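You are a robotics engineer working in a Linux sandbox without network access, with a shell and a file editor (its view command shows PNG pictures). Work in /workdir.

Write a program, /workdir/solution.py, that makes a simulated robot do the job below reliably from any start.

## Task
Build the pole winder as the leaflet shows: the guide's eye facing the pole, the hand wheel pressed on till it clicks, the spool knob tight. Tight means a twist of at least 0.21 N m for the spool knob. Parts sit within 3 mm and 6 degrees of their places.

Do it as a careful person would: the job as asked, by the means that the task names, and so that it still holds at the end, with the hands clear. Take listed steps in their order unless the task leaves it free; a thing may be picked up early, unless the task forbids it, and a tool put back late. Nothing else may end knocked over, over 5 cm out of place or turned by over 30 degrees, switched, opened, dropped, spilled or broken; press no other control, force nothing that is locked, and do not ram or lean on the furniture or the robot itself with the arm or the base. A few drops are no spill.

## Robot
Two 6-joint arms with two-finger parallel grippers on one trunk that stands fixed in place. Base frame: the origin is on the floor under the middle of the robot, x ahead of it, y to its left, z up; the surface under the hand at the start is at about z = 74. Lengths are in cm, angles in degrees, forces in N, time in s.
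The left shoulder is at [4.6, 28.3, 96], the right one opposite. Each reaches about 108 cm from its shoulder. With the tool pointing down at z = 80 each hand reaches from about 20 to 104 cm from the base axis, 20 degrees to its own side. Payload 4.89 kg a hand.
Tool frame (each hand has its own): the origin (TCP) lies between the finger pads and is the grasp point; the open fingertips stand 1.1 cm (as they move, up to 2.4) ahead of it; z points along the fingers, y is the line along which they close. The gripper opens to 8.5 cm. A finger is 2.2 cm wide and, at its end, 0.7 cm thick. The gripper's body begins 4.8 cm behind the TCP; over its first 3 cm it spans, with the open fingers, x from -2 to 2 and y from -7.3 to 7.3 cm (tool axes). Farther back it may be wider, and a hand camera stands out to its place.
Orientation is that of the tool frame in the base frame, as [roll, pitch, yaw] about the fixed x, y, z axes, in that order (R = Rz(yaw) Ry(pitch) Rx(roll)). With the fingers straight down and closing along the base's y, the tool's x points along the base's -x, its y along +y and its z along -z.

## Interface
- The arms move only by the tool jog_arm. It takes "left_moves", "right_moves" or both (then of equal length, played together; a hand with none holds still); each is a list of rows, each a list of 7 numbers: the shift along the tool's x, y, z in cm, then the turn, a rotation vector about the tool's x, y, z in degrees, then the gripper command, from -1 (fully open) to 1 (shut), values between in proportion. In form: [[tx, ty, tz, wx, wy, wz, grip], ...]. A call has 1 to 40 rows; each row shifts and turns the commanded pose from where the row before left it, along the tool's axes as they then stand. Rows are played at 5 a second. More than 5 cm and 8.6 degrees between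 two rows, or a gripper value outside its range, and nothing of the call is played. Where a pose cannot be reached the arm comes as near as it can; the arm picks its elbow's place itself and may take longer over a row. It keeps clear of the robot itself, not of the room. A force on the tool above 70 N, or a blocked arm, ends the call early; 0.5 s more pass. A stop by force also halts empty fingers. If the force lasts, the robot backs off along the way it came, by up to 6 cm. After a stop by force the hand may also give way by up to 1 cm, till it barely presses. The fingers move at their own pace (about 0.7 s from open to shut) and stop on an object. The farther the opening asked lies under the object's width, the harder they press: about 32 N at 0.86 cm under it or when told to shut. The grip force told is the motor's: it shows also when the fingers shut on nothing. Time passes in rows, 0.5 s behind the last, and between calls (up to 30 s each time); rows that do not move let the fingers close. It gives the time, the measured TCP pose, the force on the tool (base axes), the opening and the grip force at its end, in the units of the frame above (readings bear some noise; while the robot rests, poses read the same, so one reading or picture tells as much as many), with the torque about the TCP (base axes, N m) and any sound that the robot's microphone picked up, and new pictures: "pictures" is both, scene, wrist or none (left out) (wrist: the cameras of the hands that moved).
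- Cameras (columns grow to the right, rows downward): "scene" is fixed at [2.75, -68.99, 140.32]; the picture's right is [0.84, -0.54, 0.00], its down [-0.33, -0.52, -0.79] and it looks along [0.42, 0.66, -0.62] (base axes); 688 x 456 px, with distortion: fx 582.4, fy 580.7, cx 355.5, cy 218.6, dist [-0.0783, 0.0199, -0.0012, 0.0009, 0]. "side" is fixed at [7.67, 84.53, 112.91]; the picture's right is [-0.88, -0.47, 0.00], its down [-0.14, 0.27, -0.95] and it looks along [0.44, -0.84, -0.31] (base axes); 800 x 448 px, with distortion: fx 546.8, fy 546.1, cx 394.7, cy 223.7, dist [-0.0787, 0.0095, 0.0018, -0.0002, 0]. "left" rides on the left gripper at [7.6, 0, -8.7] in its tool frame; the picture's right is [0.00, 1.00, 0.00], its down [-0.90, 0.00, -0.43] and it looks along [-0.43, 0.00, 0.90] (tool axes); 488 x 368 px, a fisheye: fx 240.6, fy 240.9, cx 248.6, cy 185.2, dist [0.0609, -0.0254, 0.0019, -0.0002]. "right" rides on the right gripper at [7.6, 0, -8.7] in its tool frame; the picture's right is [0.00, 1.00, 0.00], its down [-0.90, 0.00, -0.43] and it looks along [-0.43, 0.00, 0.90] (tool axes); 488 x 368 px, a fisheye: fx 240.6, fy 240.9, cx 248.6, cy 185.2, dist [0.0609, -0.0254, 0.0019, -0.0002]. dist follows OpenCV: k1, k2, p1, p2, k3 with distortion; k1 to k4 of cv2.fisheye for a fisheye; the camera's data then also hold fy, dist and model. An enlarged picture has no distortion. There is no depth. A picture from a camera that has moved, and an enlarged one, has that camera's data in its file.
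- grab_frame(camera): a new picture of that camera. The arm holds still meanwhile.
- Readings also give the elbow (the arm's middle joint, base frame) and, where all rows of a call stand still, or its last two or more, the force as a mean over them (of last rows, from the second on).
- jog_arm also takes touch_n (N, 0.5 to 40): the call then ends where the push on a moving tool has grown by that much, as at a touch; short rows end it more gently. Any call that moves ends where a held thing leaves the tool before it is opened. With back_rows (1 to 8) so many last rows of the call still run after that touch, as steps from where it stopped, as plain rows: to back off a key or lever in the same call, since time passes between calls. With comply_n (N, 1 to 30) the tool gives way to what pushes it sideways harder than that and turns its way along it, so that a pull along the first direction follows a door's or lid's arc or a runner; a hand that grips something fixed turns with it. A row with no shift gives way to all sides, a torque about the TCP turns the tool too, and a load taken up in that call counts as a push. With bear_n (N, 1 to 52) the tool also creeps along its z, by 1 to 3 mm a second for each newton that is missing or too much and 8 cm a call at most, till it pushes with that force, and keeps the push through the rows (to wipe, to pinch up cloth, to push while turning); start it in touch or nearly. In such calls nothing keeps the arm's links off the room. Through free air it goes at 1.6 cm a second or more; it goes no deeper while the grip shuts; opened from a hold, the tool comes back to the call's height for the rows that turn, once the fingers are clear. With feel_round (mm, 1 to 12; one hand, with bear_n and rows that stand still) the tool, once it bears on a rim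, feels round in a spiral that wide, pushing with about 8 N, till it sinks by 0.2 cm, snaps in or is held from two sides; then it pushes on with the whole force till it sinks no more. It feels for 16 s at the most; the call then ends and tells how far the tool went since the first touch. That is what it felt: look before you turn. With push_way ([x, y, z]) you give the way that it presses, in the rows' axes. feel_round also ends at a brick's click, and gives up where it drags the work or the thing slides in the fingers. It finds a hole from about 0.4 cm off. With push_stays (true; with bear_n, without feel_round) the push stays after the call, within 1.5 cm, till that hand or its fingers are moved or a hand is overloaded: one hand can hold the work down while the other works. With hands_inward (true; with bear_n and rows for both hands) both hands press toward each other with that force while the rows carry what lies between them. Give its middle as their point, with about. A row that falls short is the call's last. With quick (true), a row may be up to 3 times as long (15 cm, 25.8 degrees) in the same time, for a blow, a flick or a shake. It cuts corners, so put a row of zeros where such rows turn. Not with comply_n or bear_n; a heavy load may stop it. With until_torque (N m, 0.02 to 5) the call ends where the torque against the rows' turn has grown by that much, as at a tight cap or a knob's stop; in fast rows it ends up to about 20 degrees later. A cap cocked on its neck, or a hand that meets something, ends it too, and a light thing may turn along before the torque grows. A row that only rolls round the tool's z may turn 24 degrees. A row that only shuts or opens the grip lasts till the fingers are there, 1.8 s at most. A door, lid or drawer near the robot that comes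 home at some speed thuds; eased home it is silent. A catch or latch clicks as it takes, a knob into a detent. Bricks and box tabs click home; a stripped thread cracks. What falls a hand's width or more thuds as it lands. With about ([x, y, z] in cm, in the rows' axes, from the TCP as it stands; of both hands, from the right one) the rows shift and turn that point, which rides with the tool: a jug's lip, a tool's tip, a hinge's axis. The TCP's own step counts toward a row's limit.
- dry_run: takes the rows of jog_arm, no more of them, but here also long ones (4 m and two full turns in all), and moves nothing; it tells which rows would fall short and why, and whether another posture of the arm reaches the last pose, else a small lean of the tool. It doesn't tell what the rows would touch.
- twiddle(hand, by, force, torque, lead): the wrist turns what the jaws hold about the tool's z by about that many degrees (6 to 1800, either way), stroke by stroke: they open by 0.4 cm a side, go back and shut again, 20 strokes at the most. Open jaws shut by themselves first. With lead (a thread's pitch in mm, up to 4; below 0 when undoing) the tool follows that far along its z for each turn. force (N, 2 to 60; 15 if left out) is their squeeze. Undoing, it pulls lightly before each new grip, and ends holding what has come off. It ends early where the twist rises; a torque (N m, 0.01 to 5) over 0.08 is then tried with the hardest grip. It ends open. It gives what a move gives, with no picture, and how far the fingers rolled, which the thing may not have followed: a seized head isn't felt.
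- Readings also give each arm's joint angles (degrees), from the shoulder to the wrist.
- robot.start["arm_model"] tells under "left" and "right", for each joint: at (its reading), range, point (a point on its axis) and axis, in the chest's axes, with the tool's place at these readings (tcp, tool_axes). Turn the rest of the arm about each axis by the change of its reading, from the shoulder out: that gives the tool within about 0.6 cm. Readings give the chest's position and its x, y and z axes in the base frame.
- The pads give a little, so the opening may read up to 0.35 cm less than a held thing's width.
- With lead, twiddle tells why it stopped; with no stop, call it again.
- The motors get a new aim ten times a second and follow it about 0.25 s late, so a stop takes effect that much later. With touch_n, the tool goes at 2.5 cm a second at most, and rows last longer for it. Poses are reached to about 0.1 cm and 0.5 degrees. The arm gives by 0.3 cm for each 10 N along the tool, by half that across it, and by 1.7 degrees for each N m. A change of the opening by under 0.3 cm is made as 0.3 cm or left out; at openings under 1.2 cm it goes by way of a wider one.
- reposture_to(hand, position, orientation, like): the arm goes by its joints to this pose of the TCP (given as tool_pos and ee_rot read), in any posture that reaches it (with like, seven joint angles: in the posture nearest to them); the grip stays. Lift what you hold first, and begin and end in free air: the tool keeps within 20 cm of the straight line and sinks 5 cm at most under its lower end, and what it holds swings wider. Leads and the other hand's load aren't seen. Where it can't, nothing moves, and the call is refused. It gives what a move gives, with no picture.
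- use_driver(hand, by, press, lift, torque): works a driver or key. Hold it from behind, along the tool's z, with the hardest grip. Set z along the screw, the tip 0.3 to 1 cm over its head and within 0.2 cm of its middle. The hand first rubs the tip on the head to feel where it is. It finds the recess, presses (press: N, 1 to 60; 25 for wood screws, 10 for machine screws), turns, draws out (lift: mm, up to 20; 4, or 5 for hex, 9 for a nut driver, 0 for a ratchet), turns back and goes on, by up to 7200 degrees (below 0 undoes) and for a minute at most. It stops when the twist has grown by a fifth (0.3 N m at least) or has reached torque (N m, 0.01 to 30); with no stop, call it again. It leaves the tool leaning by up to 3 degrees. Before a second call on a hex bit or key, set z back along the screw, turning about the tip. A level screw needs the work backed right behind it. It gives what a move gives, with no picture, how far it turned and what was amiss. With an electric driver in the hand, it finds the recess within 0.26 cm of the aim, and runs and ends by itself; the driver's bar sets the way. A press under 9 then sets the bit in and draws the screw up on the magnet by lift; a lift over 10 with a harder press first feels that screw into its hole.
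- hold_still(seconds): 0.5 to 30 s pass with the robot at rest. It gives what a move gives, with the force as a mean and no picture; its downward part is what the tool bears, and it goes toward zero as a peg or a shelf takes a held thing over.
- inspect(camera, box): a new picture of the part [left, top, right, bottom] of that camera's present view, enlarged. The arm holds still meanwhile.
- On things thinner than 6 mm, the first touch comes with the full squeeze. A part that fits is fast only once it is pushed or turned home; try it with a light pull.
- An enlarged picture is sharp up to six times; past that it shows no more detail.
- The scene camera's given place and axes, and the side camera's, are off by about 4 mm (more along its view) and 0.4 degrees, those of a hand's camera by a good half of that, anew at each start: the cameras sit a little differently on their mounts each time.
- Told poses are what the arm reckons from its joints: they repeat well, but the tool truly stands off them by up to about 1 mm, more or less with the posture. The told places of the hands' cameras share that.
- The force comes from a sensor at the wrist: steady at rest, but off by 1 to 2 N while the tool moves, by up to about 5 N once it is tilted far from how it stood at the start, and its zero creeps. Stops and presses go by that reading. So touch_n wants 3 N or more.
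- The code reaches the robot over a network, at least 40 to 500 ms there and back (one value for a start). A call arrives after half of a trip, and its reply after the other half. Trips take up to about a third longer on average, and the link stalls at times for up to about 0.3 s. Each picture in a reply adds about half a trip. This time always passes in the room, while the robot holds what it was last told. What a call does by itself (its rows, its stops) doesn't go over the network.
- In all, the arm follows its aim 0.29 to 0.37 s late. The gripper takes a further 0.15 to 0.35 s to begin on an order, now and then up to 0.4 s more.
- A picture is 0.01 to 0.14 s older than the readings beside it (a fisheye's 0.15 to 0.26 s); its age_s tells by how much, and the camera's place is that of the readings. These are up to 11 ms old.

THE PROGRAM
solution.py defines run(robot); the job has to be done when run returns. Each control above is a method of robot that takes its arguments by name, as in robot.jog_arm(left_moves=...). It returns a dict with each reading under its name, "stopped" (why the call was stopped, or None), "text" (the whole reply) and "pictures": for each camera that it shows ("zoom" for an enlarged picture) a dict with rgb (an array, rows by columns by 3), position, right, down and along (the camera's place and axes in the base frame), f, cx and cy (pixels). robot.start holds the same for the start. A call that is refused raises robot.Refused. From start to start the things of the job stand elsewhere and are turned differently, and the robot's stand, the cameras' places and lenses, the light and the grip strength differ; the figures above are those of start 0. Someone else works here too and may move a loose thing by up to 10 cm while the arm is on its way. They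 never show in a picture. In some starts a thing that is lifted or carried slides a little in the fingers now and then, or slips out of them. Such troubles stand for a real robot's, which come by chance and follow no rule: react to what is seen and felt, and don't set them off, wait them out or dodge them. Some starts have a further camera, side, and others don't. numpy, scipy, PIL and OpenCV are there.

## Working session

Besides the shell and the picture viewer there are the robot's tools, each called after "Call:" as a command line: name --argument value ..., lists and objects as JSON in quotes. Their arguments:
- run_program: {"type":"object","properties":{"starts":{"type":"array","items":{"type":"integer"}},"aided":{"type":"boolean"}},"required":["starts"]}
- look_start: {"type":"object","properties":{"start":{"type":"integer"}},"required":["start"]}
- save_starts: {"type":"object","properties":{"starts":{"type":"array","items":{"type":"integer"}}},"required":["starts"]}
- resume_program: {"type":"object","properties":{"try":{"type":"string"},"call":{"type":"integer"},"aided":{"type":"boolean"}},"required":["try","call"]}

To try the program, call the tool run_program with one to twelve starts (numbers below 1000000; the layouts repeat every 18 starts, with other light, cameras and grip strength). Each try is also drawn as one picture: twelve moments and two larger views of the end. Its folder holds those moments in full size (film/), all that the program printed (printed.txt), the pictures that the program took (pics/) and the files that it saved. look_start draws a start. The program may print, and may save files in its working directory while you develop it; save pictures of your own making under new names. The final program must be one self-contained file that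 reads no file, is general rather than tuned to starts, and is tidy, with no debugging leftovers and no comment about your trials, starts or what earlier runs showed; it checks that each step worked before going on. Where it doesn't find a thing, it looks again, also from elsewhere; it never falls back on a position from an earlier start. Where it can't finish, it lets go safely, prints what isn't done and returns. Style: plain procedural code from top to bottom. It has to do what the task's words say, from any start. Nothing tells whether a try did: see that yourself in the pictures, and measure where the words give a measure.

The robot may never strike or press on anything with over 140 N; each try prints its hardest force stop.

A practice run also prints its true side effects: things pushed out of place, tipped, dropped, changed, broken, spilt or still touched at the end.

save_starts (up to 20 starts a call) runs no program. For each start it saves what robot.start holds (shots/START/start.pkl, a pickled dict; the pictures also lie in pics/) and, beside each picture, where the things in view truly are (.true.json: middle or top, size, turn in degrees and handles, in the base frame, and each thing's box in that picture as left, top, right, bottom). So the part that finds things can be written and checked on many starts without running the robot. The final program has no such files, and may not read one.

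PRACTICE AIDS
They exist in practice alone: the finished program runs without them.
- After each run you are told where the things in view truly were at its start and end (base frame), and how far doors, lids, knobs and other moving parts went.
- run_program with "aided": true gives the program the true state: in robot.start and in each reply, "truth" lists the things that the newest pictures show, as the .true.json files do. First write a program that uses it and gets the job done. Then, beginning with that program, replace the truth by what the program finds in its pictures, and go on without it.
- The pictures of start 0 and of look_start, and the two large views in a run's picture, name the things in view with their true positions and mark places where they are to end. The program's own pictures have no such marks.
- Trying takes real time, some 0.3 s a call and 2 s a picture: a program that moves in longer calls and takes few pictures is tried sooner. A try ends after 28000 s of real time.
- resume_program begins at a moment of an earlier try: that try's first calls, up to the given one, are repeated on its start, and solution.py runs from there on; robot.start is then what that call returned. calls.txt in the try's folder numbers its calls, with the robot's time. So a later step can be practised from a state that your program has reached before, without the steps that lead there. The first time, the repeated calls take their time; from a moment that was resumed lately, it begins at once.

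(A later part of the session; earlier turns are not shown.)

```bash
cd /workdir && cat src/f_world.py src/g_plan.py
```

```text
# ---------------------------------------------------------------- what is known of the table

PARTS = ("upright 1", "upright 2", "pan", "bearing 1", "bearing 2", "pole", "keeper 1", "keeper 2",
         "wheel", "pad", "spool", "knob", "guide")      # in the order of the leaflet
TO_FASTEN = ("wheel", "knob")

things = {}     # name -> pose, of everything that has been found and is not in a hand
fitted = []     # the names of the parts that are home
fastened = []   # the names of the parts that have clicked or come tight
held = {}       # hand -> the "name" of what it holds, its "width" and its "seat", which is its pose in the tool frame
last_seen = {}  # name -> where a part was when it got out of sight
mount = {}      # hand -> how its camera truly stands off the told place
level = {"board": 74 + BOARD_THICK}

STANDING = (1, 1, 0.01, 0.05, 0.05, 10)
ROLLING = (1, 1, 0.2, 0.3, 0.3, 10)
ANY_WAY = (1, 1, 0.5, 10, 10, 10)
LEANING_ON = (1, 1, 1, 20, 20, 20)
RESTING = (1, 1, 0.01, 3, 3, 10)

# Changes of pose that leave much of a thing's outline as it was.
LOOKALIKES = {"base": [pose(y * Y, yaw * Z) for y in (0, 2 * POLE_LINE) for yaw in (0, 180)],
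              "pole": [pose(turn=FLAT), pose(turn=OVER)]}


def kind_of(name):
    return name.split()[0]


def shape_named(name):
    return SHAPES[kind_of(name)]


def middle_of(name):
    return apply(things[name], shape_named(name)["middle"])


def others_than(*names):
    return [(shape_named(name)["solids"], T) for name, T in things.items() if name not in (*names, "board")]


def overlaps(shape, T, others):
    """Whether the shape at this pose would be inside one of the others."""
    inner = apply(T, 0.8 * shape["skin"][:, :3] + 0.2 * shape["middle"])
    return any((distance(apply(inverse(P), inner), solids) < 0.05).mean() > 0.15 for solids, P in others)


def is_over(name, T, point, margin=0.0):
    """Whether a point is over the base or the board, which lies at T."""
    return np.all(np.abs((point - T[:3, 3]) @ T[:3, :2]) < SHAPES[name]["size"][:2] / 2 + margin)


def around(point, radius):
    """Points of a level ring about the point."""
    return point + radius * ring(0.2, 0)[:, :3] / 0.2


def floor_at(point):
    if is_over("base", things["base"], point):
        return level["board"] + BASE_TOP
    return level["board"] - (0 if is_over("board", things["board"], point) else BOARD_THICK)


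def coverage(shape, T, pics):
    """The share of the shape that lies in the free view of the pictures."""
    return np.any([unblocked(pic, apply(T, shape["edges"][:, :3]), ()) for pic in pics], axis=0).mean()


def lyings(kind, fallen):
    """The poses, but for shifts and turns on the level, in which a kind of thing may lie, with their spreads."""
    shape, board, table = SHAPES[kind], level["board"], level["board"] - BOARD_THICK
    if kind == "pole":
        return [(resting(shape, ON_BACK, board + up), ROLLING) for up in ((0.45, -0.2) if fallen else (0.45,))]
    if kind == "leaflet":
        return [(resting(shape, LEAFLET_LEAN * X, table), (1, 1, 0.1, 1, 1, 5))]
    if fallen:
        floors = (board, table, board + BASE_TOP)
        return [(resting(shape, turn, floor), ANY_WAY) for turn in shape["usual"] + shape["fallen"] for floor in floors]
    return [(resting(shape, turn, board), STANDING) if turn == FLAT else (resting(shape, turn, table), ANY_WAY)
            for turn in shape["usual"]]


def afloat(name, T):
    """By how much a part at this pose would float over the table, the board and the base; below zero if sunk."""
    points = apply(T, shape_named(name)["edges"][:, :3])
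    clear = [distance(apply(inverse(things[under]), points), SHAPES[under]["solids"]) for under in ("board", "base")]
    return np.min([*clear, points[:, 2] - level["board"] + BOARD_THICK])


def settled(name, T, pics):
    """The pose fitted anew at the height at which the part would rest, if it is not far off that."""
    for _ in range(2):
        if name != "pole" and 0.08 < abs(afloat(name, T)) < 0.6:
            T = fit(shape_named(name), shifted(T, -afloat(name, T) * Z), pics, RESTING, COARSE, others_than(name))
    return T


def may_lie(name, T, fallen):
    """Whether a thing may be found so. As laid out, all is on the board, and askew only on the board's edge;
    a fallen part rests on something before the leaflet."""
    if "board" not in things:
        return name == "base" or is_over("board", T, middle_of("base"), -4)
    if name == "leaflet":
        return angle(T[:3, 1] * [1, 1, 0], things["board"][:3, 1]) < 30
    board, points = things["board"], apply(T, shape_named(name)["edges"][::5, :3])
    middle = points.mean(0)
    if fallen:
        rests = name == "pole" or abs(points[:, 2].min() - floor_at(middle)) < 1.2
        x, y, _ = apply(inverse(board), middle)
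        return rests and y < (21 if abs(x) < 32 else 35)
    is_level = np.abs(T[2, :3]).max() > 0.99
    return is_over("board", board, middle, 3) and (is_level or not is_over("board", board, middle, -2.5))


def belief(name, T, pics):
    """How well the pictures and the way it would rest bear out that a thing is at this pose."""
    shape = shape_named(name)
    match = quality(shape, T, pics, others_than(name)) * min(1.25 * coverage(shape, T, pics), 1)
    if name not in PARTS or name == "pole":
        return match
    is_unlikely, over = name not in last_seen and T[2, 2] < 0.5, afloat(name, T)
    return match - 0.1 * is_unlikely - 0.4 * np.clip(abs(over) - 0.2, 0, 0.3) - 0.3 * (over < -0.9)


def rough_poses(name, lying, pics, middle, radius, fallen):
    """Shifts and turns of lying at which the pictures show something of the thing's outline and colour."""
    shape, others = shape_named(name), others_than(name)
    rough = (T for T in scan(shape, lying, pics, middle, radius) if may_lie(name, T, fallen))
    return (T for T in islice(rough, 100 if fallen else 300)
            if colour_share(shape, T, pics) > 0.3 and not overlaps(shape, T, others))


def leanings(kind, floors):
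    """The poses, but for shifts and turns on the level, in which a fallen part may lean on something."""
    shape = SHAPES[kind]
    return [resting(shape, turn_of(pose(turn=tilt * X) @ pose(turn=swing * Z)), floor)
            for tilt, floor in product(np.arange(0, 181, 22.5), floors)
            for swing in np.linspace(0, shape["spin"], int(shape["spin"] * np.sin(np.radians(tilt)) / 22) + 1, False)]


def candidates(name, pics, middle, radius, fallen=False, guesses=()):
    """(belief, pose) of the places within radius of middle where the pictures may show this thing, the best first."""
    shape, others = shape_named(name), others_than(name)
    fits = [fit(shape, T, pics, ANY_WAY, COARSE, others) for T in guesses if fallen and name != "pole"]
    for lying, spread in lyings(kind_of(name), fallen) if pics else ():
        rough = islice(rough_poses(name, lying, pics, middle, radius, fallen), 50)
        fits += [fit(shape, T @ alike, pics, spread, COARSE, others)
                 for T in likeliest(shape, rough, pics, others, 3 if fallen else 5)
                 for alike in LOOKALIKES.get(name, [np.eye(4)])]
    found = [(belief(name, T, pics), T) for T in fits]
    if pics and fallen and radius < 25 and name != "pole" and all(match < SURE for match, _ in found):
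        floors = {level["board"], min(floor_at(point) for point in around(middle, radius))}
        rough = [T for lying in leanings(kind_of(name), floors)
                 for T in islice(rough_poses(name, lying, pics, middle, radius, fallen), 5)]
        fits = [fit(shape, T, pics, LEANING_ON, WIDE, others) for T in likeliest(shape, rough, pics, others, 40)]
        found += [(belief(name, T, pics), T) for T in fits]
    return sorted(found, key=lambda candidate: -candidate[0])


def note(name, T):
    """Notes a thing's pose; what is fitted to the base goes along with it."""
    if name == "base" and name in things:
        for part in fitted:
            things[part] = T @ inverse(things[name]) @ things[part]
    things[name] = T


def true_camera(pic):
    return truly(pic["hand"], pic["told"] @ inverse(CAMERA)) @ CAMERA @ mount[pic["hand"]]


def calibrate(pics):
    """Fits the base's pose, the cameras' mounts and the joints' skews to pictures of the base from several sides."""
    shape, first = SHAPES["base"], things["base"]
    spread = np.array([1, 1, 0.15, 3] + ([0.3, 0.3, 0.4, 0.3, 0.3, 0.3] + [0.1] * 6) * 2)
    change = np.zeros(len(spread))

    def adopt(x):
        things["base"] = first @ pose(x[:3], x[3] * Z)
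        for hand, own in zip(HANDS, x[4:].reshape(2, 12)):
            mount[hand], skew[hand] = pose(own[:3], own[3:6]), own[6:]
        for pic in pics:
            pic["T"] = true_camera(pic)

    def residual(x):
        adopt(x * spread)
        return np.concatenate([x] + [0.2 * misfit(match, things["base"]) for match in matches])

    matches, nearby = [], [shifted(first, by) for by in product((0, -0.4, 0.4), repeat=3)]
    for pic in pics:
        alone, _ = best_fit(shape, likeliest(shape, nearby, [pic], (), 3), [pic], (0.5,) * 6, ())
        matches += matches_in([pic], shape, alone, 0.1)
    for reach in (0.3, 0.2, 0.15, 0.1, 0.1, 0.08, 0.08, 0.08):
        change = least_squares(residual, change, 1)
        adopt(change * spread)
        matches = matches_in(pics, shape, things["base"], reach)
    level["board"] = things["base"][2, 3]
    return quality(shape, things["base"], pics)


# ---------------------------------------------------------------- keeping clear of things

TOUCHING = 100.0


def other_hand(hand):
    return HANDS[1 - HANDS.index(hand)]


def balls_at(hand, joints, carried):
    """For a stack of joint angles: balls that cover the arm and these balls that ride with the tool."""
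    tools, arm = arm_at(hand, joints)
    riding = np.tile(carried, (len(tools), 1, 1))
    riding[..., :3] = carried[:, :3] @ tools[:, :3, :3].transpose(0, 2, 1) + tools[:, None, :3, 3]
    return np.concatenate([arm, riding], axis=1)


def carried_by(hand):
    """Balls in the tool frame that cover the gripper as it is now and what it holds."""
    balls = hand_balls(opening(hand))
    if hand in held:
        shape = shape_named(held[hand]["name"])
        points = apply(held[hand]["seat"], np.vstack([shape["skin"][::2, :3], shape["edges"][::4, :3]]))
        balls = np.vstack([balls, np.column_stack([points, np.zeros(len(points))])])
    return balls


def arm_solids(hand):
    balls = balls_at(hand, joints_for(hand, tool(hand)[None]), hand_balls(opening(hand)))[0]
    return np.array([rod(BLACK, r, (z - r, z + r), x, y) for x, y, z, r in balls if r > 1.2])


def side_wall(hand):
    """How far out to its side an arm may go: a little past the board's end, for furniture may stand beyond."""
    side, board = side_of(hand), things.get("board", pose(turn=-90 * Z))
    shoulder = apply(inverse(board), SHOULDER * [1, side, 1])
    limit = max(SHAPES["board"]["size"][0] / 2 + 19, 17 - side * shoulder[0])
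    return np.array([box(SLATE, (-side * limit, -side * 300), 300, 300)]), board


def obstacles(hand, *skipped):
    """What this arm must not touch, as (solids, pose). Till it is found, the leaflet may be anywhere behind
    the board."""
    table = level["board"] - BOARD_THICK
    room = [box(SLATE, 300, 300, (0, table)), box(BLACK, (-20, 19), 62, (0, 82)), box(BLACK, (-20, 11), 12, (0, 170))]
    fixed = [(np.array([solid]), np.eye(4)) for solid in room]
    fixed += [side_wall(hand), (arm_solids(other_hand(hand)), np.eye(4))]
    if "board" not in things:
        return fixed + [(np.array([box(SLATE, (35, 300), 300, (0, table + 27))]), np.eye(4))]
    board = things["board"]
    if "leaflet" in things:
        leaflet = np.array([box(WHITE, 22, 15.5, (-12, 0.5))]), things["leaflet"]
    else:
        leaflet = np.array([box(WHITE, 38, (0, 30), (-12, 0))]), board @ pose((0, 16, -BOARD_THICK), LEAFLET_LEAN * X)
    wall = np.array([box(WHITE, 300, (40, 300), (0, 300))]), board
    return fixed + [leaflet, wall, (SHAPES["board"]["solids"], board), *others_than(*skipped)]


def crowding(balls, about, berth=0.3):
    """For a stack of sets of balls: a cost that grows as they come near the obstacles about them."""
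    flat = balls.reshape(-1, 4)
    wanted = berth + 0.5 * flat[:, 3]
    cost = np.zeros(len(balls))
    for solids, T in about:
        local = apply(inverse(T), flat[:, :3])
        low, high = (solids[:, :3] - solids[:, 3:6]).min(0), (solids[:, :3] + solids[:, 3:6]).max(0)
        near = np.maximum(low - local, local - high).max(1) < flat[:, 3] + wanted
        room, each = distance(local[near], solids) - flat[near, 3], np.zeros(len(flat))
        each[near] = np.maximum(1 - room / wanted[near], 0) ** 2 + TOUCHING * (room < 0.05 + 0.12 * flat[near, 3])
        cost += each.reshape(balls.shape[:2]).max(1)
    return cost


def pose_costs(hand, tools, carried, about, berth=0.3):
    """For a stack of tool poses: how awkward each is for the arm; infinite if out of reach or touching something."""
    joints = joints_for(hand, tools)
    room = joint_room(joints)
    cost = np.where(room > 0, np.maximum(1 - room / 20, 0) ** 2, np.inf)
    if (room > 0).any():
        cost[room > 0] += crowding(balls_at(hand, joints[room > 0], carried), about, berth)
    return np.where(cost < TOUCHING, cost, np.inf)


def has_room(hand, tools, width, *skipped):
    """Whether the hand, opened so far, would touch nothing in any of these poses."""
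    tight = hand_balls(width) * [1, 1, 1, 0.85]
    return np.isfinite(pose_costs(hand, np.array(tools), tight, obstacles(hand, *skipped))).all()


def route(hand, goal):
    """Tool poses that lead to the goal, by even turns of the joints and as high as need be; None if none do."""
    tools = np.array([tool(hand), goal])
    ends = joints_for(hand, tools)
    if np.isnan(ends).any() or joint_room(ends)[1] < 0:
        return None
    about = obstacles(hand)
    out = np.linalg.norm(tools[:, :2, 3] - SHOULDER[:2] * [1, side_of(hand)], axis=1)
    routes = []
    for height in level["board"] + np.array([16, 21, 27, 34, 42, 0]):
        raised = ends - np.degrees(np.maximum(height - tools[:, 2, 3], 0) / out)[:, None] * [0, 1, 0, 1, 0, 0]
        stops = [ends[0], *raised, ends[1]]
        joints = np.vstack([np.linspace(a, b, int(np.abs((b - a) / [1, 1, 1, 2, 2, 4]).max() / 1.2) + 2)[1:]
                            for a, b in zip(stops, stops[1:])])
        cost = crowding(balls_at(hand, joints, carried_by(hand)), about, 2.5)
        if np.all(cost[np.argmax(cost < TOUCHING):] < TOUCHING) and not (routes and height == level["board"]):
            routes.append((cost.sum() + 0.06 * len(joints), len(routes), joints))
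    return arm_at(hand, min(routes)[2])[0] if routes else None


# ---------------------------------------------------------------- choosing how to take and bring a part

# The lines along which the fingers may close on a part, the best first: a point, a direction and the width there.
GRIP_LINES = {
    "upright": [((0, 0, 8.0), Y, 5.6), ((0, 0, 6.8), X, 2.2)],
    "pan": [((x, 0, 1.5), Y, 5.6) for x in (0, 4, -4)],
    "bearing": [((0, 0, 1.0), X, 2.94), ((1.3, 0, 1.09), Y, 3.38)],
    "pole": [((0, 0, z), Y, 5.0) for z in (0.2, -3)],
    "keeper": [((0, 0, 0.8), Y, 5.6), ((0, 0, 0.8), X, 2.2)],
    "wheel": [((0, 0, 2.25), Y, 5.56)],
    "pad": [((0, 0, 0.75), Y, 4.0)],
    "spool": [((0, 0, 4.4), Y, 4.4)],
    "knob": [((0, 0, 1.15), Y, 3.14)],
    "guide": [((0, 0, 6.2), Y, 1.6), ((0, 0, 3.8), X, 1.6)],
}
# Further lines, good only for getting a fallen part out of a tight spot.
ODD_LINES = {
    "upright": [*[((0, y, z), X, 2.2) for y in (0, 2.1) for z in (0.7, 3.7)], ((0, 2.1, 6.5), X, 2.2),
                ((0, 2.05, 9.1), X, 2.2), ((0, 2.03, 9.0), Y, 1.53), ((0, 0, 0.8), Y, 5.6), ((0, 0, 4.5), Y, 5.6)],
    "pan": [((7.3, 0, 1.5), Y, 5.6), ((0, 2.75, 1.5), Y, 0.1)],
    "keeper": [((0, 2, 0.8), X, 2.2)],
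    "spool": [((0, 0, 2.7), Y, 3.94)],
    "guide": [((0, 0, 6.2), X, 1.6), ((0, 0, 3.8), Y, 1.6), ((0, 0, 1.0), X, 1.6), ((0, 0, 1.0), Y, 1.6)],
}
ODD = 6.0           # what it costs to use one of these
# Where on a finger's pad that line may end: how far from the fingertip, and how far beside the pad's middle.
ON_PAD = [(1.6, 0), (1.0, 0), (0.55, 0), (0.25, 0), (0.25, -0.85), (0.25, 0.85)]
SLACK = 1.2         # how much wider than a part the fingers open
HOVER = 9.0         # from how far back the hand looks at a part that it is about to take
STAND_OFF = 1.5     # how far a held part waits before its seat while it is looked at
RETREAT = 5.0       # how far the hand draws back from a part that it has let go


def grips_of(kind):
    """The ways to hold a part: tool poses in its own frame, with the width and a cost for each."""
    shape = SHAPES[kind]
    if "grips" not in shape:
        grips = []
        lines = [(0.7 * rank, *entry) for rank, entry in enumerate(GRIP_LINES[kind])]
        for cost, point, across, width in lines + [(ODD, *entry) for entry in ODD_LINES.get(kind, ())]:
            for y, swing, (depth, aside) in product((across, -across), range(0, 360, 15), ON_PAD):
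                z = apply(pose(turn=swing * across), -Z)
                T = pose(point + (depth - fingertip(width)) * z + aside * np.cross(y, z))
                T[:3, :3] = np.column_stack([np.cross(y, z), y, z])
                if crowding(hand_balls(width + 0.4)[None], [(shape["solids"], inverse(T))])[0] < TOUCHING:
                    grips.append((T, width, cost + 0.5 / depth + 2 * abs(aside)))
        shape["grips"] = [np.array(column) for column in zip(*grips)]
    return shape["grips"]


def likenesses(kind):
    """The turns that leave a part as it was."""
    shape = SHAPES[kind]
    turns = [pose(turn=yaw * Z) for yaw in range(0, 360, shape["spin"] or 15)]
    if kind in ("keeper", "pad", "spool"):
        turns += [T @ pose(2 * shape["middle"], OVER) for T in turns]
    return np.array(turns)


def access(hand, name, T, way=Z, lift=6.0, retreat=HOVER, odd=False):
    """For each grip on a part at T: the least cost, and the likeness that gives it.

    The open hand must be free to come and go by retreat along its fingers, the shut one by lift along way.
    odd tells which of the odd grips may be used.
    """
    about = obstacles(hand, name)
    grips, widths, costs = grips_of(kind_of(name))
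    turns = likenesses(kind_of(name))
    tools = (T @ turns)[:, None] @ grips
    tilt = np.degrees(np.arccos(np.clip(-tools[..., 2, 2], -1, 1)))
    across = np.maximum(-side_of(hand) * (tools[..., 1, 3] - 20 * tools[..., 1, 2]), 0)
    cost = np.where((tilt < 66) & ((costs < ODD) | odd), (tilt / 35) ** 2 + (across / 40) ** 2, np.inf)
    for width in set(widths):
        for back, out in ((0, 0), (2, 0), (4, 0), (retreat, 0), (0, 0.01), (0, lift / 2), (0, lift)):
            able = np.isfinite(cost) & (widths == width)
            fingers = hand_balls(width + (0.1 if out else SLACK))
            cost[able] += pose_costs(hand, shifted(tools[able] @ pose(-back * Z), out * way), fingers, about) / 2
    able = np.isfinite(cost)
    if able.any():
        sight = np.linspace((7.6, 0, -8.7, 0), (0, 0, 5, 0), 12)
        joints = joints_for(hand, shifted(tools[able], lift * way))
        cost[able] += crowding(balls_at(hand, joints, sight)[:, -12:], about).clip(max=1)
    return cost.min(0), turns[cost.argmin(0)]


def best_carry(kind, takes, puts, straight=False):
    """The best hand and grip that suit both ends of a carry, given each hand's access there; None if none do."""
    grips, widths, costs = grips_of(kind)
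    costs = np.where(straight & ((grips[:, 2, 2] > -0.99) | (np.abs(grips[:, 0, 3]) > 0.1)), np.inf, costs)
    totals = {hand: costs + takes[hand][0] + puts[hand][0] for hand in puts}
    hand = min(totals, key=lambda hand: totals[hand].min())
    k = totals[hand].argmin()
    if np.isinf(totals[hand][k]):
        return None
    return dict(hand=hand, width=widths[k], cost=totals[hand][k], grip=grips[k], take=takes[hand][1][k],
                put=puts[hand][1][k])


def spare_places(name, near):
    """Poses in which a part could stand on a free spot of the board, the likeliest to serve first."""
    shape, others = shape_named(name), others_than(name)
    spots = apply(things["board"], [(x, y, 1) for x in range(-38, 39, 2) for y in range(-11, 12, 2)])
    room = np.min([distance(apply(inverse(T), spots), solids) for solids, T in others_than()], axis=0)
    merit = np.minimum(room - shape["size"][:2].min() / 2, 4) - 0.1 * np.linalg.norm(spots - near, axis=1)
    best = []
    for _ in range(7):
        best.append(spots[merit.argmax()])
        merit[np.linalg.norm(spots - best[-1], axis=1) < 7] = -np.inf
    for turn in [turn for turn in shape["usual"] + shape["fallen"] if turn in (FLAT, ON_BACK, ON_SIDE)]:
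        for yaw, spot in product((0,) if shape["spin"] == 0 and turn == FLAT else (0, 90, 180, 270, 45, 135), best):
            T = pose((*spot[:2], 0), yaw * Z) @ resting(shape, turn, level["board"])
            skin_balls = np.column_stack([apply(T, shape["skin"][:, :3]), np.full(len(shape["skin"]), 0.6)])
            if crowding(skin_balls[None], others)[0] < TOUCHING:
                yield T


def plan_carry(name, goal, way, depth, hands, odd=False):
    """How to bring a part to its goal or, where no grip suits both ends, to a "spare" place from which one does.
    A fallen part may first be laid down in such a way that it can be set upright. None if there is no way."""
    kind, straight = kind_of(name), name == "knob"
    takes = {hand: access(hand, name, things[name], odd=odd) for hand in HANDS}
    puts = {hand: access(hand, name, goal, way, depth + STAND_OFF, RETREAT) for hand in hands}
    direct = best_carry(kind, takes, puts, straight)
    if direct or not all(any(np.isfinite(cost).any() for cost, _ in ends.values()) for ends in (takes, puts)):
        return direct
    totals = {hand: takes[hand][0] + grips_of(kind)[2] for hand in HANDS}
    useful = {hand: np.isfinite(total) & (total <= np.sort(total)[:60].max()) for hand, total in totals.items()}
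    plans = []
    for spare in spare_places(name, (goal[:3, 3] + middle_of(name)) / 2):
        there = {hand: access(hand, name, spare, odd=useful[hand]) for hand in HANDS}
        first, second = best_carry(kind, takes, there), best_carry(kind, there, puts, straight)
        if first and not second and max(things[name][2, 2], spare[2, 2]) < 0.5:
            first["cost"] += 5
            upright = pose((*spare[:2, 3], level["board"]))
            second = best_carry(kind, there, {hand: access(hand, name, upright) for hand in HANDS})
        if first and second:
            plans.append(dict(first, spare=spare, cost=first["cost"] + second["cost"]))
        if len(plans) == 10:
            break
    return min(plans, key=lambda plan: plan["cost"], default=None)
```

```bash
cd /workdir && cat src/h_look.py
```

```text
# ---------------------------------------------------------------- moving about and looking

def travel(hand, goal):
    """Brings the tool to the goal round everything known; False if it didn't get there."""
    poses = route(hand, goal)
    return poses is not None and move(hand, list(poses), 4.5)


def park(hand):
    """Takes a hand up and out to its side."""
    spots = [(44, 48), (44, 43), (34, 38), (52, 38), (34, 34), (34, 30)]
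    goals = np.array([pose((x, side_of(hand) * y, 112), 180 * Y) for x, y in spots])
    costs = pose_costs(hand, goals, carried_by(hand), obstacles(hand)) + 0.5 * np.arange(len(goals))
    goals = goals[np.argsort(costs)[:np.isfinite(costs).sum()]]
    for _ in range(2):
        if any(gap(tool(hand), goal)[0] < 3 or travel(hand, goal) for goal in goals):
            return
        move(hand, [shifted(tool(hand), np.clip(112 - tool(hand)[2, 3], 0, 8) * Z)], touch_n=15)


def camera_pose(pic):
    u, _, v = np.linalg.svd(np.column_stack([pic["right"], pic["down"], pic["along"]]))
    T = pose(pic["position"])
    T[:3, :3] = u @ v
    return T


def picture(hand, points):
    """An enlarged picture, from where the hand's camera is, that takes in these points."""
    lens = link["robot"].start["pictures"][hand]
    v = apply(inverse(tool(hand) @ CAMERA), points)
    aside = np.linalg.norm(v[:, :2], axis=1, keepdims=True) + 1e-9
    off = np.arctan2(aside, v[:, 2:])
    pixels = [lens["cx"], lens["cy"]] + lens["f"] * off * (1 + lens["dist"][0] * off ** 2) * v[:, :2] / aside
    size = np.array(lens["rgb"].shape[1::-1]) - 1
    low, high = np.clip([pixels.min(0), pixels.max(0)], 0, size)
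    half = np.clip((high - low).max() / 2 + 5, 42, 140)
    middle = np.clip((low + high) / 2, half, size - half)
    pic = call("inspect", camera=hand, box=[int(p) for p in (*(middle - half), *(middle + half))])["pictures"]["zoom"]
    pic.update(hand=hand, told=camera_pose(pic), fingers=[(hand_solids(opening(h)), tool(h)) for h in HANDS])
    pic["T"] = true_camera(pic)
    return pic


def points_of(name, T, margin=0.0):
    """Points that span a thing at this pose, with a margin."""
    shape = shape_named(name)
    points = apply(T, shape["skin"][::1 + len(shape["skin"]) // 40, :3])
    corners = apply(T, shape["middle"] + (shape["size"] / 2 + margin) * list(product(SIDES, repeat=3)))
    return np.vstack([points, corners]) if margin else points


def take_view(hand, points, far, earlier, subject, lowest=0):
    """Aims the hand's camera at the points from far off, from a new side that shows the subject; False if it can't.
    The hand stays higher than lowest."""
    middle = (points.min(0) + points.max(0)) / 2
    screens = [(hand_solids(opening(other_hand(hand))), tool(other_hand(hand))), *others_than()]
    tools, costs = [], []
    for tilt, azimuth in [(0, 0), *product((18, 36, 52), range(0, 360, 30))]:
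        view = pose(middle, azimuth * Z) @ pose(turn=(180 - tilt) * Y) @ pose(-far * Z)
        unseen = np.any([hidden(apply(inverse(T), subject), apply(inverse(T), view[:3, 3]), solids)
                         for solids, T in screens], axis=0).mean() if len(subject) else 0
        alike = [np.exp(-(angle(pic["T"][:3, 3] - middle, -view[:3, 2]) / 40) ** 2) for pic in earlier]
        for roll in range(0, 360, 45):
            tools.append(view @ pose(turn=roll * Z) @ pose(turn=8 * Y) @ pose(-CAMERA[:3, 3]))
            costs.append(4 * unseen + 3 * sum(alike) + (tilt / 60) ** 2 + gap(tool(hand), tools[-1])[1] / 300)
    below = np.array([box(SLATE, (25, 300), 300, (-1, lowest))]), np.eye(4)
    costs = costs + pose_costs(hand, np.array(tools), carried_by(hand), [*obstacles(hand), below], 3.0)
    return any(travel(hand, tools[k]) for k in np.argsort(costs)[:8] if np.isfinite(costs[k]))


def look(hand, points, far, earlier=()):
    """Pictures (one or none) of the points from a new side, and from higher than any loose part."""
    subject = around(points.mean(0) + Z, 1.5) if np.ptp(points[:, 0]) < 20 else ()
    return [picture(hand, points)] if take_view(hand, points, far, earlier, subject, level["board"] + 12) else []


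def look_over(spot, radius, far, earlier=()):
    """Pictures (one or none) of the table about a spot, by the nearer hand that is free."""
    for hand in sorted(set(HANDS) - set(held), key=lambda hand: -side_of(hand) * spot[1]):
        if other_hand(hand) not in held:
            park(other_hand(hand))
        pics = look(hand, around(spot, radius), far, earlier)
        if pics:
            return pics
    return []


def two_looks(spot, radius, far):
    first = look_over(spot, radius, far)
    return first + look_over(spot, radius, far, first)


def detect(name, pics, middle, radius, fallen=False):
    """Notes where the pictures show a thing, after a closer look if they leave doubt or if it may be leaning;
    False if they don't show it."""
    shape, checked = shape_named(name), []
    for match, T in candidates(name, pics, middle, radius, fallen):
        spot, views = apply(T, shape["middle"]), pics
        if match < FAINT or len(checked) == 4:
            break
        if any(np.linalg.norm(spot - other) < 3 for other in checked):
            continue
        checked.append(spot)
        if fallen or LEANING in shape["usual"] or match < CLEAR:
            views = two_looks(spot, shape["size"].max() / 2 + 3, 32)
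            match, T = [*candidates(name, views, spot, 3, fallen, [T]), (0, T)][0]
        if match > (CLEAR + CONVINCING) / 2:
            note(name, settled(name, T, views) if fallen else T)
            return True
    return False


def board_spots():
    return apply(things["board"], [(x, 0, 2) for x in (-32, -11, 11, 32)])


def find_board(pics):
    """Looks about the base for the board, adding to the pictures; False if it doesn't show."""
    for x, y in ((28, 0), (-28, 0), (36, 12), (-36, 12), (36, -12), (-36, -12)):
        pics += look_over(apply(things["base"], (x, y, 0)), 23, 50)
        found = candidates("board", pics, middle_of("base"), 40) if x < 0 else []
        if found and found[0][0] > CLEAR:
            break
    if not found or found[0][0] < FAINT:
        return False
    board = found[0][1]
    things["board"] = board if board[:2, 1] @ board[:2, 3] > 0 else board @ pose(turn=180 * Z)
    return True


def find_base_and_board():
    """Looks about for the base and the board and calibrates both arms on the base; gives the pictures."""
    pics = []
    for spot in ((56, 14), (56, -14), (86, 14), (86, -14), (45, 42), (45, -42), (85, 45), (85, -45)):
        pics += look_over(np.array([*spot, level["board"]]), 23, 50)
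        if detect("base", pics, (65, 0), np.array([50, 65])):
            break
    if "base" not in things or not find_board(pics):
        return None
    close = []
    for hand in HANDS:
        park(other_hand(hand))
        own = []
        for _ in range(6):
            own += look(hand, around(apply(things["base"], BASE_TOP * Z), 14.5), 36, own)
        close += own
    things["base"] = [*candidates("base", close[::2], middle_of("base"), 12), (0, things["base"])][0][1]
    calibrate(close)
    for pic in pics:
        pic["T"] = true_camera(pic)
    things["board"][2, 3] = level["board"]
    things["board"] = fit(SHAPES["board"], things["board"], pics, STANDING, COARSE)
    return pics + close


def survey():
    """Finds the base, the board and the loose parts; False without base and board."""
    pics = find_base_and_board()
    if pics is None:
        return False
    wanted = ("pole", "upright 1", "upright 2", "spool", "wheel", "keeper 1", "keeper 2", "pan", "bearing 1",
              "bearing 2", "pad", "knob", "guide")
    views = [[] for _ in board_spots()]
    for _ in range(3):
        for spot, earlier in zip(board_spots(), views):
            earlier += look_over(spot, 19, 40, earlier)
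        for name in wanted:
            if name not in things:
                detect(name, pics + sum(views, []), middle_of("board"), 52)
            if name == "pole" and name in things and "rest" not in things:
                x, y, _ = things["pole"][:3, 2]
                things["rest"] = pose((*things["pole"][:2, 3], level["board"]), np.degrees(np.arctan2(y, x)) * Z)
        if all(name in things for name in wanted):
            break
    return True


def tell_pole_ends():
    """Looks closely at both ends of the pole, and notes it with its collar at the end that shows one."""
    both, collar = [things["pole"], things["pole"] @ pose(turn=OVER)], SHAPES["collar"]
    pics = [pic for T in both for pic in look_over(apply(T, COLLAR * Z), 7, 28)]
    fits = [fit(SHAPES["pole"], T, pics, ROLLING, COARSE, others_than("pole")) for T in both]
    things["pole"] = max(fits, key=lambda T: quality(collar, T, pics, others_than()))


def search(name, near):
    """Looks for a part that is not where it was: near that place, then all over the board."""
    things.pop(name, None)
    pics = two_looks(near, 16, 36)
    if detect(name, pics, near, 20, fallen=True):
        return True
    for y in (0, 9, -9):
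        for spot in sorted(board_spots() + y * things["board"][:3, 1], key=lambda spot: np.linalg.norm(spot - near)):
            pics += look_over(spot, 21, 44, pics[-1:] if y else ())
        if detect(name, pics, middle_of("board"), 58, fallen=True):
            return True
    return False


def find_knocked(name):
    """Looks whether the loose parts about a fallen one still lie as they did, and for those that don't."""
    spot = middle_of(name)
    about = [part for part in PARTS if part in things and part not in (name, "pole", *fitted)
             and np.linalg.norm(middle_of(part) - spot) < 14]
    pics = two_looks(spot, 16, 36) if about else []
    for part in about if pics else ():
        last_seen[part] = middle_of(part)
        things[part] = fit(shape_named(part), things[part], pics, STANDING, COARSE, others_than(part))
        if belief(part, things[part], pics) < CLEAR:
            del things[part]
    for part in about:
        if part not in things:
            detect(part, pics, last_seen[part], 12, fallen=True)


def find_leaflet():
    pics = [pic for x in (-18, 0, 18) for pic in look_over(apply(things["board"], (x, 25, 8)), 24, 45)]
    found = candidates("leaflet", pics, apply(things["board"], (0, 28, 0)), 16)
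    if found and found[0][0] > CONVINCING:
        things["leaflet"] = found[0][1]
```

```bash
cd /workdir && cat src/i_hands.py
```

```text
# ---------------------------------------------------------------- taking parts

def nearest_likeness(name, T, to):
    return min(T @ likenesses(kind_of(name)), key=lambda like: gap(like, to)[1])


def last_look(hand, name):
    """Notes a part's pose more exactly from where the hand is; gives the quality of the match.
    One picture tells little of how a part leans, so that is kept nearly as it was."""
    shape, was, middle = shape_named(name), things[name], middle_of(name)
    pics = [picture(hand, points_of(name, was, 1.0))]
    starts = [was, *islice(scan(shape, shifted(was, middle * [-1, -1, 0]), pics, middle, 1.5), 2)]
    spread = ROLLING if name == "pole" else STANDING
    if name != "pole" and np.abs(was[2, :3]).max() < 0.998:
        starts, spread = [shifted(was, apply(T, shape["middle"]) - middle) for T in starts], (0.3, 0.3, 0.1, 1, 1, 2)
    T, match = best_fit(shape, starts, pics, spread, others_than(name))
    things[name] = nearest_likeness(name, T, was)
    return match


def holds(hand, width):
    return -0.6 < opening(hand) - width < 0.35 and reading[hand + "_gripper_force"] > 1


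def let_go(hand, width):
    """Opens the fingers a little and draws the hand back along them."""
    held.pop(hand, None)
    set_opening(hand, width + SLACK)
    move(hand, [tool(hand) @ pose(-RETREAT * Z)], 1.5)


def close_on(hand, grasp, width, soft=False):
    """Leads the open hand in along its fingers and shuts it; False, and back out, if it doesn't hold that width."""
    if move(hand, [grasp @ pose(-4 * Z)], 2.0, touch_n=10) and move(hand, [grasp], 0.4, touch_n=7):
        set_opening(hand, width - 0.5 if soft else 0)
        if soft:
            call("hold_still", seconds=6)       # felt takes a while to give way, and the grip force wavers till then
        if holds(hand, width):
            return True
    let_go(hand, width)
    return False


def take(name, plan, good_match):
    """Picks a part up as planned; False if it isn't where it was noted or doesn't come into the fingers."""
    hand, width, grip = plan["hand"], plan["width"], plan["take"] @ plan["grip"]
    near = middle_of(name)
    order_opening(hand, width + SLACK)
    if not travel(hand, things[name] @ grip @ pose(-HOVER * Z)):
        return False
    if last_look(hand, name) < good_match:
        search(name, near)
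        return False
    grasp = things[name] @ grip
    if not has_room(hand, [grasp], width + SLACK, name):
        return False
    del things[name]
    if not close_on(hand, grasp, width, soft=name == "pad"):
        last_seen[name] = near
        return False
    held[hand] = dict(name=name, width=width, seat=inverse(plan["grip"]))
    move(hand, [shifted(grasp, 1.0 * Z), shifted(grasp, 6.0 * Z)], 1.5)
    return not has_lost(hand)


def steady(hand, name):
    """Takes hold of a part that is to stay where it is."""
    cost, turns = access(hand, name, things[name], lift=0, retreat=RETREAT)
    grips, widths, costs = grips_of(kind_of(name))
    k = np.argmin(cost + costs)
    grasp = things[name] @ turns[k] @ grips[k]
    order_opening(hand, widths[k] + SLACK)
    return np.isfinite(cost[k]) and travel(hand, grasp @ pose(-RETREAT * Z)) and close_on(hand, grasp, widths[k])


def in_hand(hand):
    return tool(hand) @ held[hand]["seat"]


def has_lost(hand):
    """Whether the held part has left the fingers; if so, the hand draws back and the spot is noted."""
    if holds(hand, held[hand]["width"]):
        return False
    last_seen[held[hand]["name"]] = np.array([*in_hand(hand)[:2, 3], level["board"]])
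    let_go(hand, held[hand]["width"])
    return True


# ---------------------------------------------------------------- seeing parts at their places
# A place is a dict: the "support" that takes the part, the part's "pose" in the support's frame, and the "depth"
# by which it slides in, against the support's z, to get there.

IN_FINGERS = (0.5, 0.1, 0.5, 0.07, 8, 0.07)
PLAY = 0.45     # how far a fitted part can at most shift in its place
HALF_LENGTH = {"pan": 8.5 * X, "pole": UPRIGHT_AT * Z}


def aim(place, out=0.0):
    """The pose of a part that stands out so far from its place."""
    return things[place["support"]] @ pose(out * Z) @ place["pose"]


def way_out(place):
    return things[place["support"]][:3, 2]


def refit(name, pics, spread, screens=(), starts=()):
    """Brings a thing's pose up to date; False if the pictures don't show it near where it was."""
    T, match = best_fit(shape_named(name), [things[name], *starts], pics, spread, [*others_than(name), *screens])
    if match > CONVINCING:
        note(name, T)
    return match > CONVINCING


def pictures_of(points, hands):
    """Pictures of the points from where these hands are, and last a wide one of the base."""
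    return [picture(hand, points) for hand in hands] + [picture(hands[-1], points_of("base", things["base"]))]


def sight_support(support, pics, screens):
    """Brings the poses of the base and of a support up to date, and shifts each picture's camera so that it sees
    the support just there; False if the base doesn't show."""
    if support == "board":
        return True
    base = things["base"]
    moved = scan(SHAPES["base"], pose(base[2, 3] * Z), pics[-1:], base[:3, 3], 11)
    starts = [min(T, T @ pose(turn=180 * Z), key=lambda T: gap(T, base)[1]) for T in islice(moved, 2)]
    if not refit("base", pics, STANDING, screens, starts):
        return False
    if support != "base":
        was = things[support]
        play_ends = [was @ pose(s * 0.3 * Z) for s in SIDES if support == "pole"]
        refit(support, pics, (0.15, 0.15, 0.01, 0.02, 0.02, 0.02), screens, play_ends)
        if gap(things[support], aim(place_of(support)))[0] > PLAY:
            things[support] = was
    for pic in pics:
        seen = fit(shape_named(support), things[support], [pic], (0.1,) * 3 + (0.01,) * 3, FINE,
                   [*others_than(support), *screens])
        pic["T"] = things[support] @ inverse(seen) @ pic["T"]
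    return True


def sight_held(hand, pics, least_gain=-1.0):
    """Brings the held part's seat in the fingers up to date: it may have slid or turned there. The seat stays as
    it is unless another matches the pictures better by least_gain."""
    shape, others, seat = shape_named(held[hand]["name"]), others_than(), held[hand]["seat"]

    def fitting(T):
        T = fit(shape, T, pics, IN_FINGERS, COARSE + FINE, others, tool(hand))
        far, turn = gap(T @ pose(shape["middle"]), in_hand(hand) @ pose(shape["middle"]))
        return np.mean([quality(shape, T, [pic], others) for pic in pics]) - 0.04 * far - 0.0015 * turn, T

    fits = [fitting(in_hand(hand))]
    if fits[0][0] < 0.78 - max(least_gain, 0):
        slides = [x for x in np.arange(-4.9, 5, 0.7) if abs(x) < shape["size"].max() / 2]
        slips = [pose(1.5 * Z, turn * Y) @ pose((x, 0, z - 1.5))
                 for turn, x, z in product(range(-30, 31, 10), slides, np.arange(-0.7, 2.2, 0.7))]
        middle = apply(seat, shape["middle"])
        slips += [pose(middle, s * turn * Y) @ pose(-middle) for s in SIDES for turn in range(45, 106, 15)]
        fits += [fitting(T) for T in likeliest(shape, tool(hand) @ np.array(slips) @ seat, pics, others, 6)]
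    match, seen = max(fits, key=lambda candidate: candidate[0])
    if match > fits[0][0] + least_gain:
        held[hand]["seat"] = inverse(tool(hand)) @ fitting(seen)[1]


def pan_by_rails(place, pics):
    """The pan's pose, of those that its rails allow: level between them, or with one end on a rail."""
    shape, others = SHAPES["pan"], others_than("pan")
    slope = np.degrees(RAIL_HEIGHT / shape["size"][0])
    starts = [aim(place) @ pose(s * 0.08 * X) for s in SIDES]
    starts += [aim(place, RAIL_HEIGHT / 2) @ pose(s * x * X, -s * slope * Y) for s in SIDES for x in (0.2, 0.35, 0.5)]
    fits = [fit(shape, T, pics, (0.1, 0.1, 0.05, 0.5, 0.2, 0.5), FINE[1:], others, T) for T in starts]
    return max(fits, key=lambda T: quality(shape, T, pics, others, 0.05))


def sight_placed(name, place, pics):
    """Notes a part that stands at its place or a little off it; False if the pictures don't show it there."""
    shape = shape_named(name)
    sight_support(place["support"], pics, [(shape["solids"], aim(place))])
    starts = [aim(place, out) for out in np.arange(0.7, place["depth"], 0.7)]
    if name in HALF_LENGTH:
        starts += [aim(place, 0.4) @ pose(s * by * unit(HALF_LENGTH[name])) for s in SIDES for by in (0.7, 1.4, 2.1)]
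    things[name] = aim(place)
    if not refit(name, pics, (0.3, 0.3, 0.3, 3, 3, 3), (), starts):
        del things[name]
        return False
    far, turn = gap(things[name], aim(place))
    if name == "pan" and far < 0.6 and turn < 4.5:
        things[name] = pan_by_rails(place, pics)
    return True


def offset(name, place):
    """How far a part stands out of its place, how far beside it, and by how many degrees it is turned."""
    T, goal = things[name], aim(place)
    x, y, z = (T - goal)[:3, 3] @ things[place["support"]][:3, :3]
    return z, np.hypot(x, y), gap(T, goal)[1] if shape_named(name)["spin"] else angle(T[:3, 2], goal[:3, 2])


def is_askew(name, place):
    """Whether an end of one of the long parts stands off its place."""
    ends = np.outer(SIDES, HALF_LENGTH.get(name, 0 * X))
    return np.linalg.norm(apply(things[name], ends) - apply(aim(place), ends), axis=1).max() > 0.4


# ---------------------------------------------------------------- putting parts in

KNOB_TWIST = 0.21       # N m, the least that counts as tight
THREAD_PITCH = 1.25     # mm
THREAD_LENGTH = 0.65    # cm, by which the knob is screwed down
LET_FALL = {"pad": 2.0}     # how far over its place a part is let go, for the hand to stay clear of the pole


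def load(hand):
    """The force on the tool that comes of its touching something."""
    return np.array(reading[hand + "_wrist_force"]) - tare[hand]


def unload(hand, way):
    """Draws back along way until the tool hardly presses."""
    for _ in range(3):
        if load(hand) @ way > 4:
            move(hand, [shifted(tool(hand), 0.035 * (load(hand) @ way - 1) * way)], 0.15)


def slide_in(hand, goal, way, depth):
    """Leads the held part in against way; False if it won't go home. Where it binds, the hand gives way to the side;
    where it bears on the rim, the hand feels round for the fit."""
    def at(out):
        return shifted(goal, out * way) @ inverse(held[hand]["seat"])

    def left_to_go():
        return (in_hand(hand) - goal)[:3, 3] @ way

    def is_over_with():
        return left_to_go() < 0.15 or not holds(hand, held[hand]["width"])

    move(hand, [at(depth + STAND_OFF / 2), at(depth + 0.35)], 0.6, touch_n=10)
    for _ in range(4):
        out = left_to_go()
        stops = [tool(hand), at(max(out - 0.8, 0.3)), at(0.3), at(-0.3)] if out > 0.3 else [tool(hand), at(-0.3)]
        legs = [rows_through(hand, [a, b], step) for a, b, step in zip(stops, stops[1:], (0.12, 0.4, 0.12))]
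        play(hand, sum(legs, []) + still(hand, 2), touch_n=8)
        out = left_to_go()
        for _ in range(8):
            if is_over_with() or load(hand) @ way > 12 or left_to_go() < out - 0.5:
                break
            aside = load(hand) - (load(hand) @ way) * way
            move(hand, [shifted(tool(hand), 0.02 * aside * (np.linalg.norm(aside) > 1.5) - 0.15 * way)], 0.1)
        if is_over_with():
            break
        unload(hand, way)
        if left_to_go() > out - 0.2:
            if left_to_go() < 0.45 and held[hand]["name"] != "pan":
                break
            play(hand, still(hand, 5), bear_n=12, feel_round=3, push_way=[float(v) for v in -way @ tool(hand)[:3, :3]])
            unload(hand, way)
            if left_to_go() > out - 0.2:
                break
        goal = shifted(in_hand(hand), -left_to_go() * way)
    is_home = left_to_go() < 0.45
    unload(hand, way)
    return is_home


def press(hand, way):
    """Pushes against way, a little harder each time, till something clicks; False if nothing does."""
    for _ in range(10):
        if "snap" not in sounds and load(hand) @ way < 35:
            play(hand, rows_through(hand, [tool(hand), shifted(tool(hand), -0.25 * way)], 0.1) + still(hand, 2))
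    unload(hand, way)
    return "snap" in sounds


def press_wheel_on(hand, goal, way, depth):
    """Slides the wheel onto the pole, which the other hand holds, and presses it home: as it is held or, if it
    slides in the fingers, with their tips. False if it doesn't click."""
    helper = other_hand(hand)
    if not steady(helper, "pole"):
        return False
    width = opening(helper)
    sounds.clear()
    if slide_in(hand, goal, way, depth) and not press(hand, way):
        let_go(hand, held[hand]["width"])
        set_opening(hand, 0)
        tip = min(apply(tool(hand), [(s * 1.1, 0, fingertip(0.5)) for s in SIDES]), key=lambda point: point @ way)
        on_face = shifted(tool(hand), apply(goal, SHAPES["wheel"]["size"] * Z) - tip)
        move(hand, [shifted(on_face, 1.2 * way)], 0.5, touch_n=8)
        move(hand, [shifted(on_face, -0.5 * way)], 0.15, touch_n=5)
        press(hand, way)
    let_go(helper, width)
    return "snap" in sounds


def screw_knob_on(hand, goal, way, depth):
    """Sets the knob on its post and turns it down till it is tight; False, with the knob taken off again, if it
    binds early or doesn't come tight."""
    if not slide_in(hand, shifted(goal, THREAD_LENGTH * way), way, depth - THREAD_LENGTH):
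        return False
    rolled, whole_way = 0, 3600 * THREAD_LENGTH / THREAD_PITCH
    for margin in (1.55, 1.55, 1.55, 1.25):
        reply = call("twiddle", hand=hand, by=900, torque=margin * KNOB_TWIST, lead=THREAD_PITCH)
        rolled += reply["fingers rolled"]
        if reply["stopped"]:
            break
    if "twist" in (reply["stopped"] or "") and rolled > 0.8 * whole_way:
        return True
    for _ in range(2 + int(rolled / 700)):
        if call("twiddle", hand=hand, by=-700, lead=-THREAD_PITCH)["stopped"]:
            break
    set_opening(hand, 0)
    return False


def insert(hand, place):
    """Puts the held part into its place in the way that its kind asks for; False if it won't go home."""
    name, depth = held[hand]["name"], place["depth"]
    tare[hand] = np.array(reading[hand + "_wrist_force"])
    if place["support"] == "board":
        for out, step in ((0.8, 0.5), (-0.3, 0.12)):
            move(hand, [aim(place, out) @ inverse(held[hand]["seat"])], step, touch_n=5)
        return True
    if name not in TO_FASTEN:
        over = LET_FALL.get(name, 0)
        return slide_in(hand, aim(place, over), way_out(place), depth - over)
    if (press_wheel_on if name == "wheel" else screw_knob_on)(hand, aim(place), way_out(place), depth):
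        fastened.append(name)
    return name in fastened


def can_set_at(hand, place):
    """Whether the hand, as it holds the part now, can set it at this place and open there."""
    over = 0 if place["support"] == "board" else LET_FALL.get(held[hand]["name"], 0)
    tools = [aim(place, out) @ inverse(held[hand]["seat"]) for out in (over + 0.1, place["depth"] + STAND_OFF)]
    return has_room(hand, tools, held[hand]["width"] + 0.8)


def go_before(hand, place):
    """Brings the held part to where it waits before its place; False if it doesn't get there. The last stretch is
    straight, and begins with a look at how the part sits in the fingers."""
    def waiting(farther):
        return aim(place, place["depth"] + STAND_OFF + farther) @ inverse(held[hand]["seat"])

    out = (tool(hand) - waiting(0))[:3, 3] @ way_out(place)
    far, turn = gap(tool(hand), waiting(out))
    if far > 1.5 or turn > 15 or not -5 < out < 10:
        stretch = np.array([waiting(farther) for farther in range(1, 10)])
        out = np.cumprod(np.isfinite(pose_costs(hand, stretch, carried_by(hand), obstacles(hand)))).sum()
        if not travel(hand, waiting(out)):
            return False
        sight_held(hand, [picture(hand, points_of(held[hand]["name"], in_hand(hand), 1.5))], 0.12)
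    if not has_room(hand, [waiting(out), waiting(0)], held[hand]["width"]):
        return False
    return move(hand, [waiting(max(out, 0)), waiting(0)], 0.5, touch_n=10)


def put(hand, place):
    """Carries the held part to its place, puts it in and lets go; False if it is still held, was lost or isn't seen."""
    name, width, helper = held[hand]["name"], held[hand]["width"], other_hand(hand)
    views = []
    for _ in range(5):
        arrived = go_before(hand, place)
        if has_lost(hand):
            return False
        if not arrived:
            park(helper)
            continue
        meant = aim(place)
        site = np.vstack([points_of(name, meant, 1.5), points_of(name, in_hand(hand), 1.0)])
        hands = [hand]
        if take_view(helper, site, 30, [dict(T=tool(hand) @ CAMERA), *views], points_of(name, in_hand(hand))):
            hands.append(helper)
        pics = pictures_of(site, hands)
        views.append(pics[-1])
        if not sight_support(place["support"], pics, [(shape_named(name)["solids"], in_hand(hand))]):
            continue
        sight_held(hand, pics[:len(hands)])
        if gap(aim(place), meant)[0] > 1.5:
            continue
        if not can_set_at(hand, place):
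            park(helper)
            hands = [hand]
        if has_lost(hand) or not can_set_at(hand, place):
            return False
        if insert(hand, place) or hand not in held or not holds(hand, width):
            let_go(hand, width)
            last_seen[name] = aim(place)[:3, 3]
            return sight_placed(name, place, pictures_of(points_of(name, aim(place), 2.0), hands))
    go_before(hand, place)
    return False


def slide_off_rail(name):
    """Slides a part that rests on a rail toward its low side, so that it can drop in."""
    axes = things["base"][:3, :2].T
    downhill = max([*axes, *-axes], key=lambda axis: axis @ things[name][:3, 2])
    for hand in sorted(HANDS, key=lambda hand: -side_of(hand) * middle_of(name)[1]):
        park(other_hand(hand))
        if steady(hand, name):
            move(hand, [shifted(tool(hand), 0.45 * downhill)], 0.1, touch_n=4)
            let_go(hand, opening(hand))
            return


def on_board_at(T):
    return dict(support="board", pose=inverse(things["board"]) @ T, depth=1.0)


def put_aside(hand):
    """Sets the held part down on a free spot of the board: squarely if it can, or else just as it is held."""
    name = held[hand]["name"]
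    park(other_hand(hand))
    spots = list(spare_places(name, tool(hand)[:3, 3]))
    places = (on_board_at(T @ turn) for T in spots for turn in likenesses(kind_of(name)))
    for place in islice(filter(lambda place: can_set_at(hand, place), places), 3):
        put(hand, place)
        if hand not in held:
            return
    for T in spots[:7]:
        if travel(hand, shifted(tool(hand), (T - in_hand(hand))[:3, 3] + 8 * Z)):
            break
    move(hand, [shifted(tool(hand), (level["board"] - tool(hand)[2, 3]) * Z)], 0.5, touch_n=5)
    last_seen[name] = in_hand(hand)[:3, 3]
    let_go(hand, held[hand]["width"])
```

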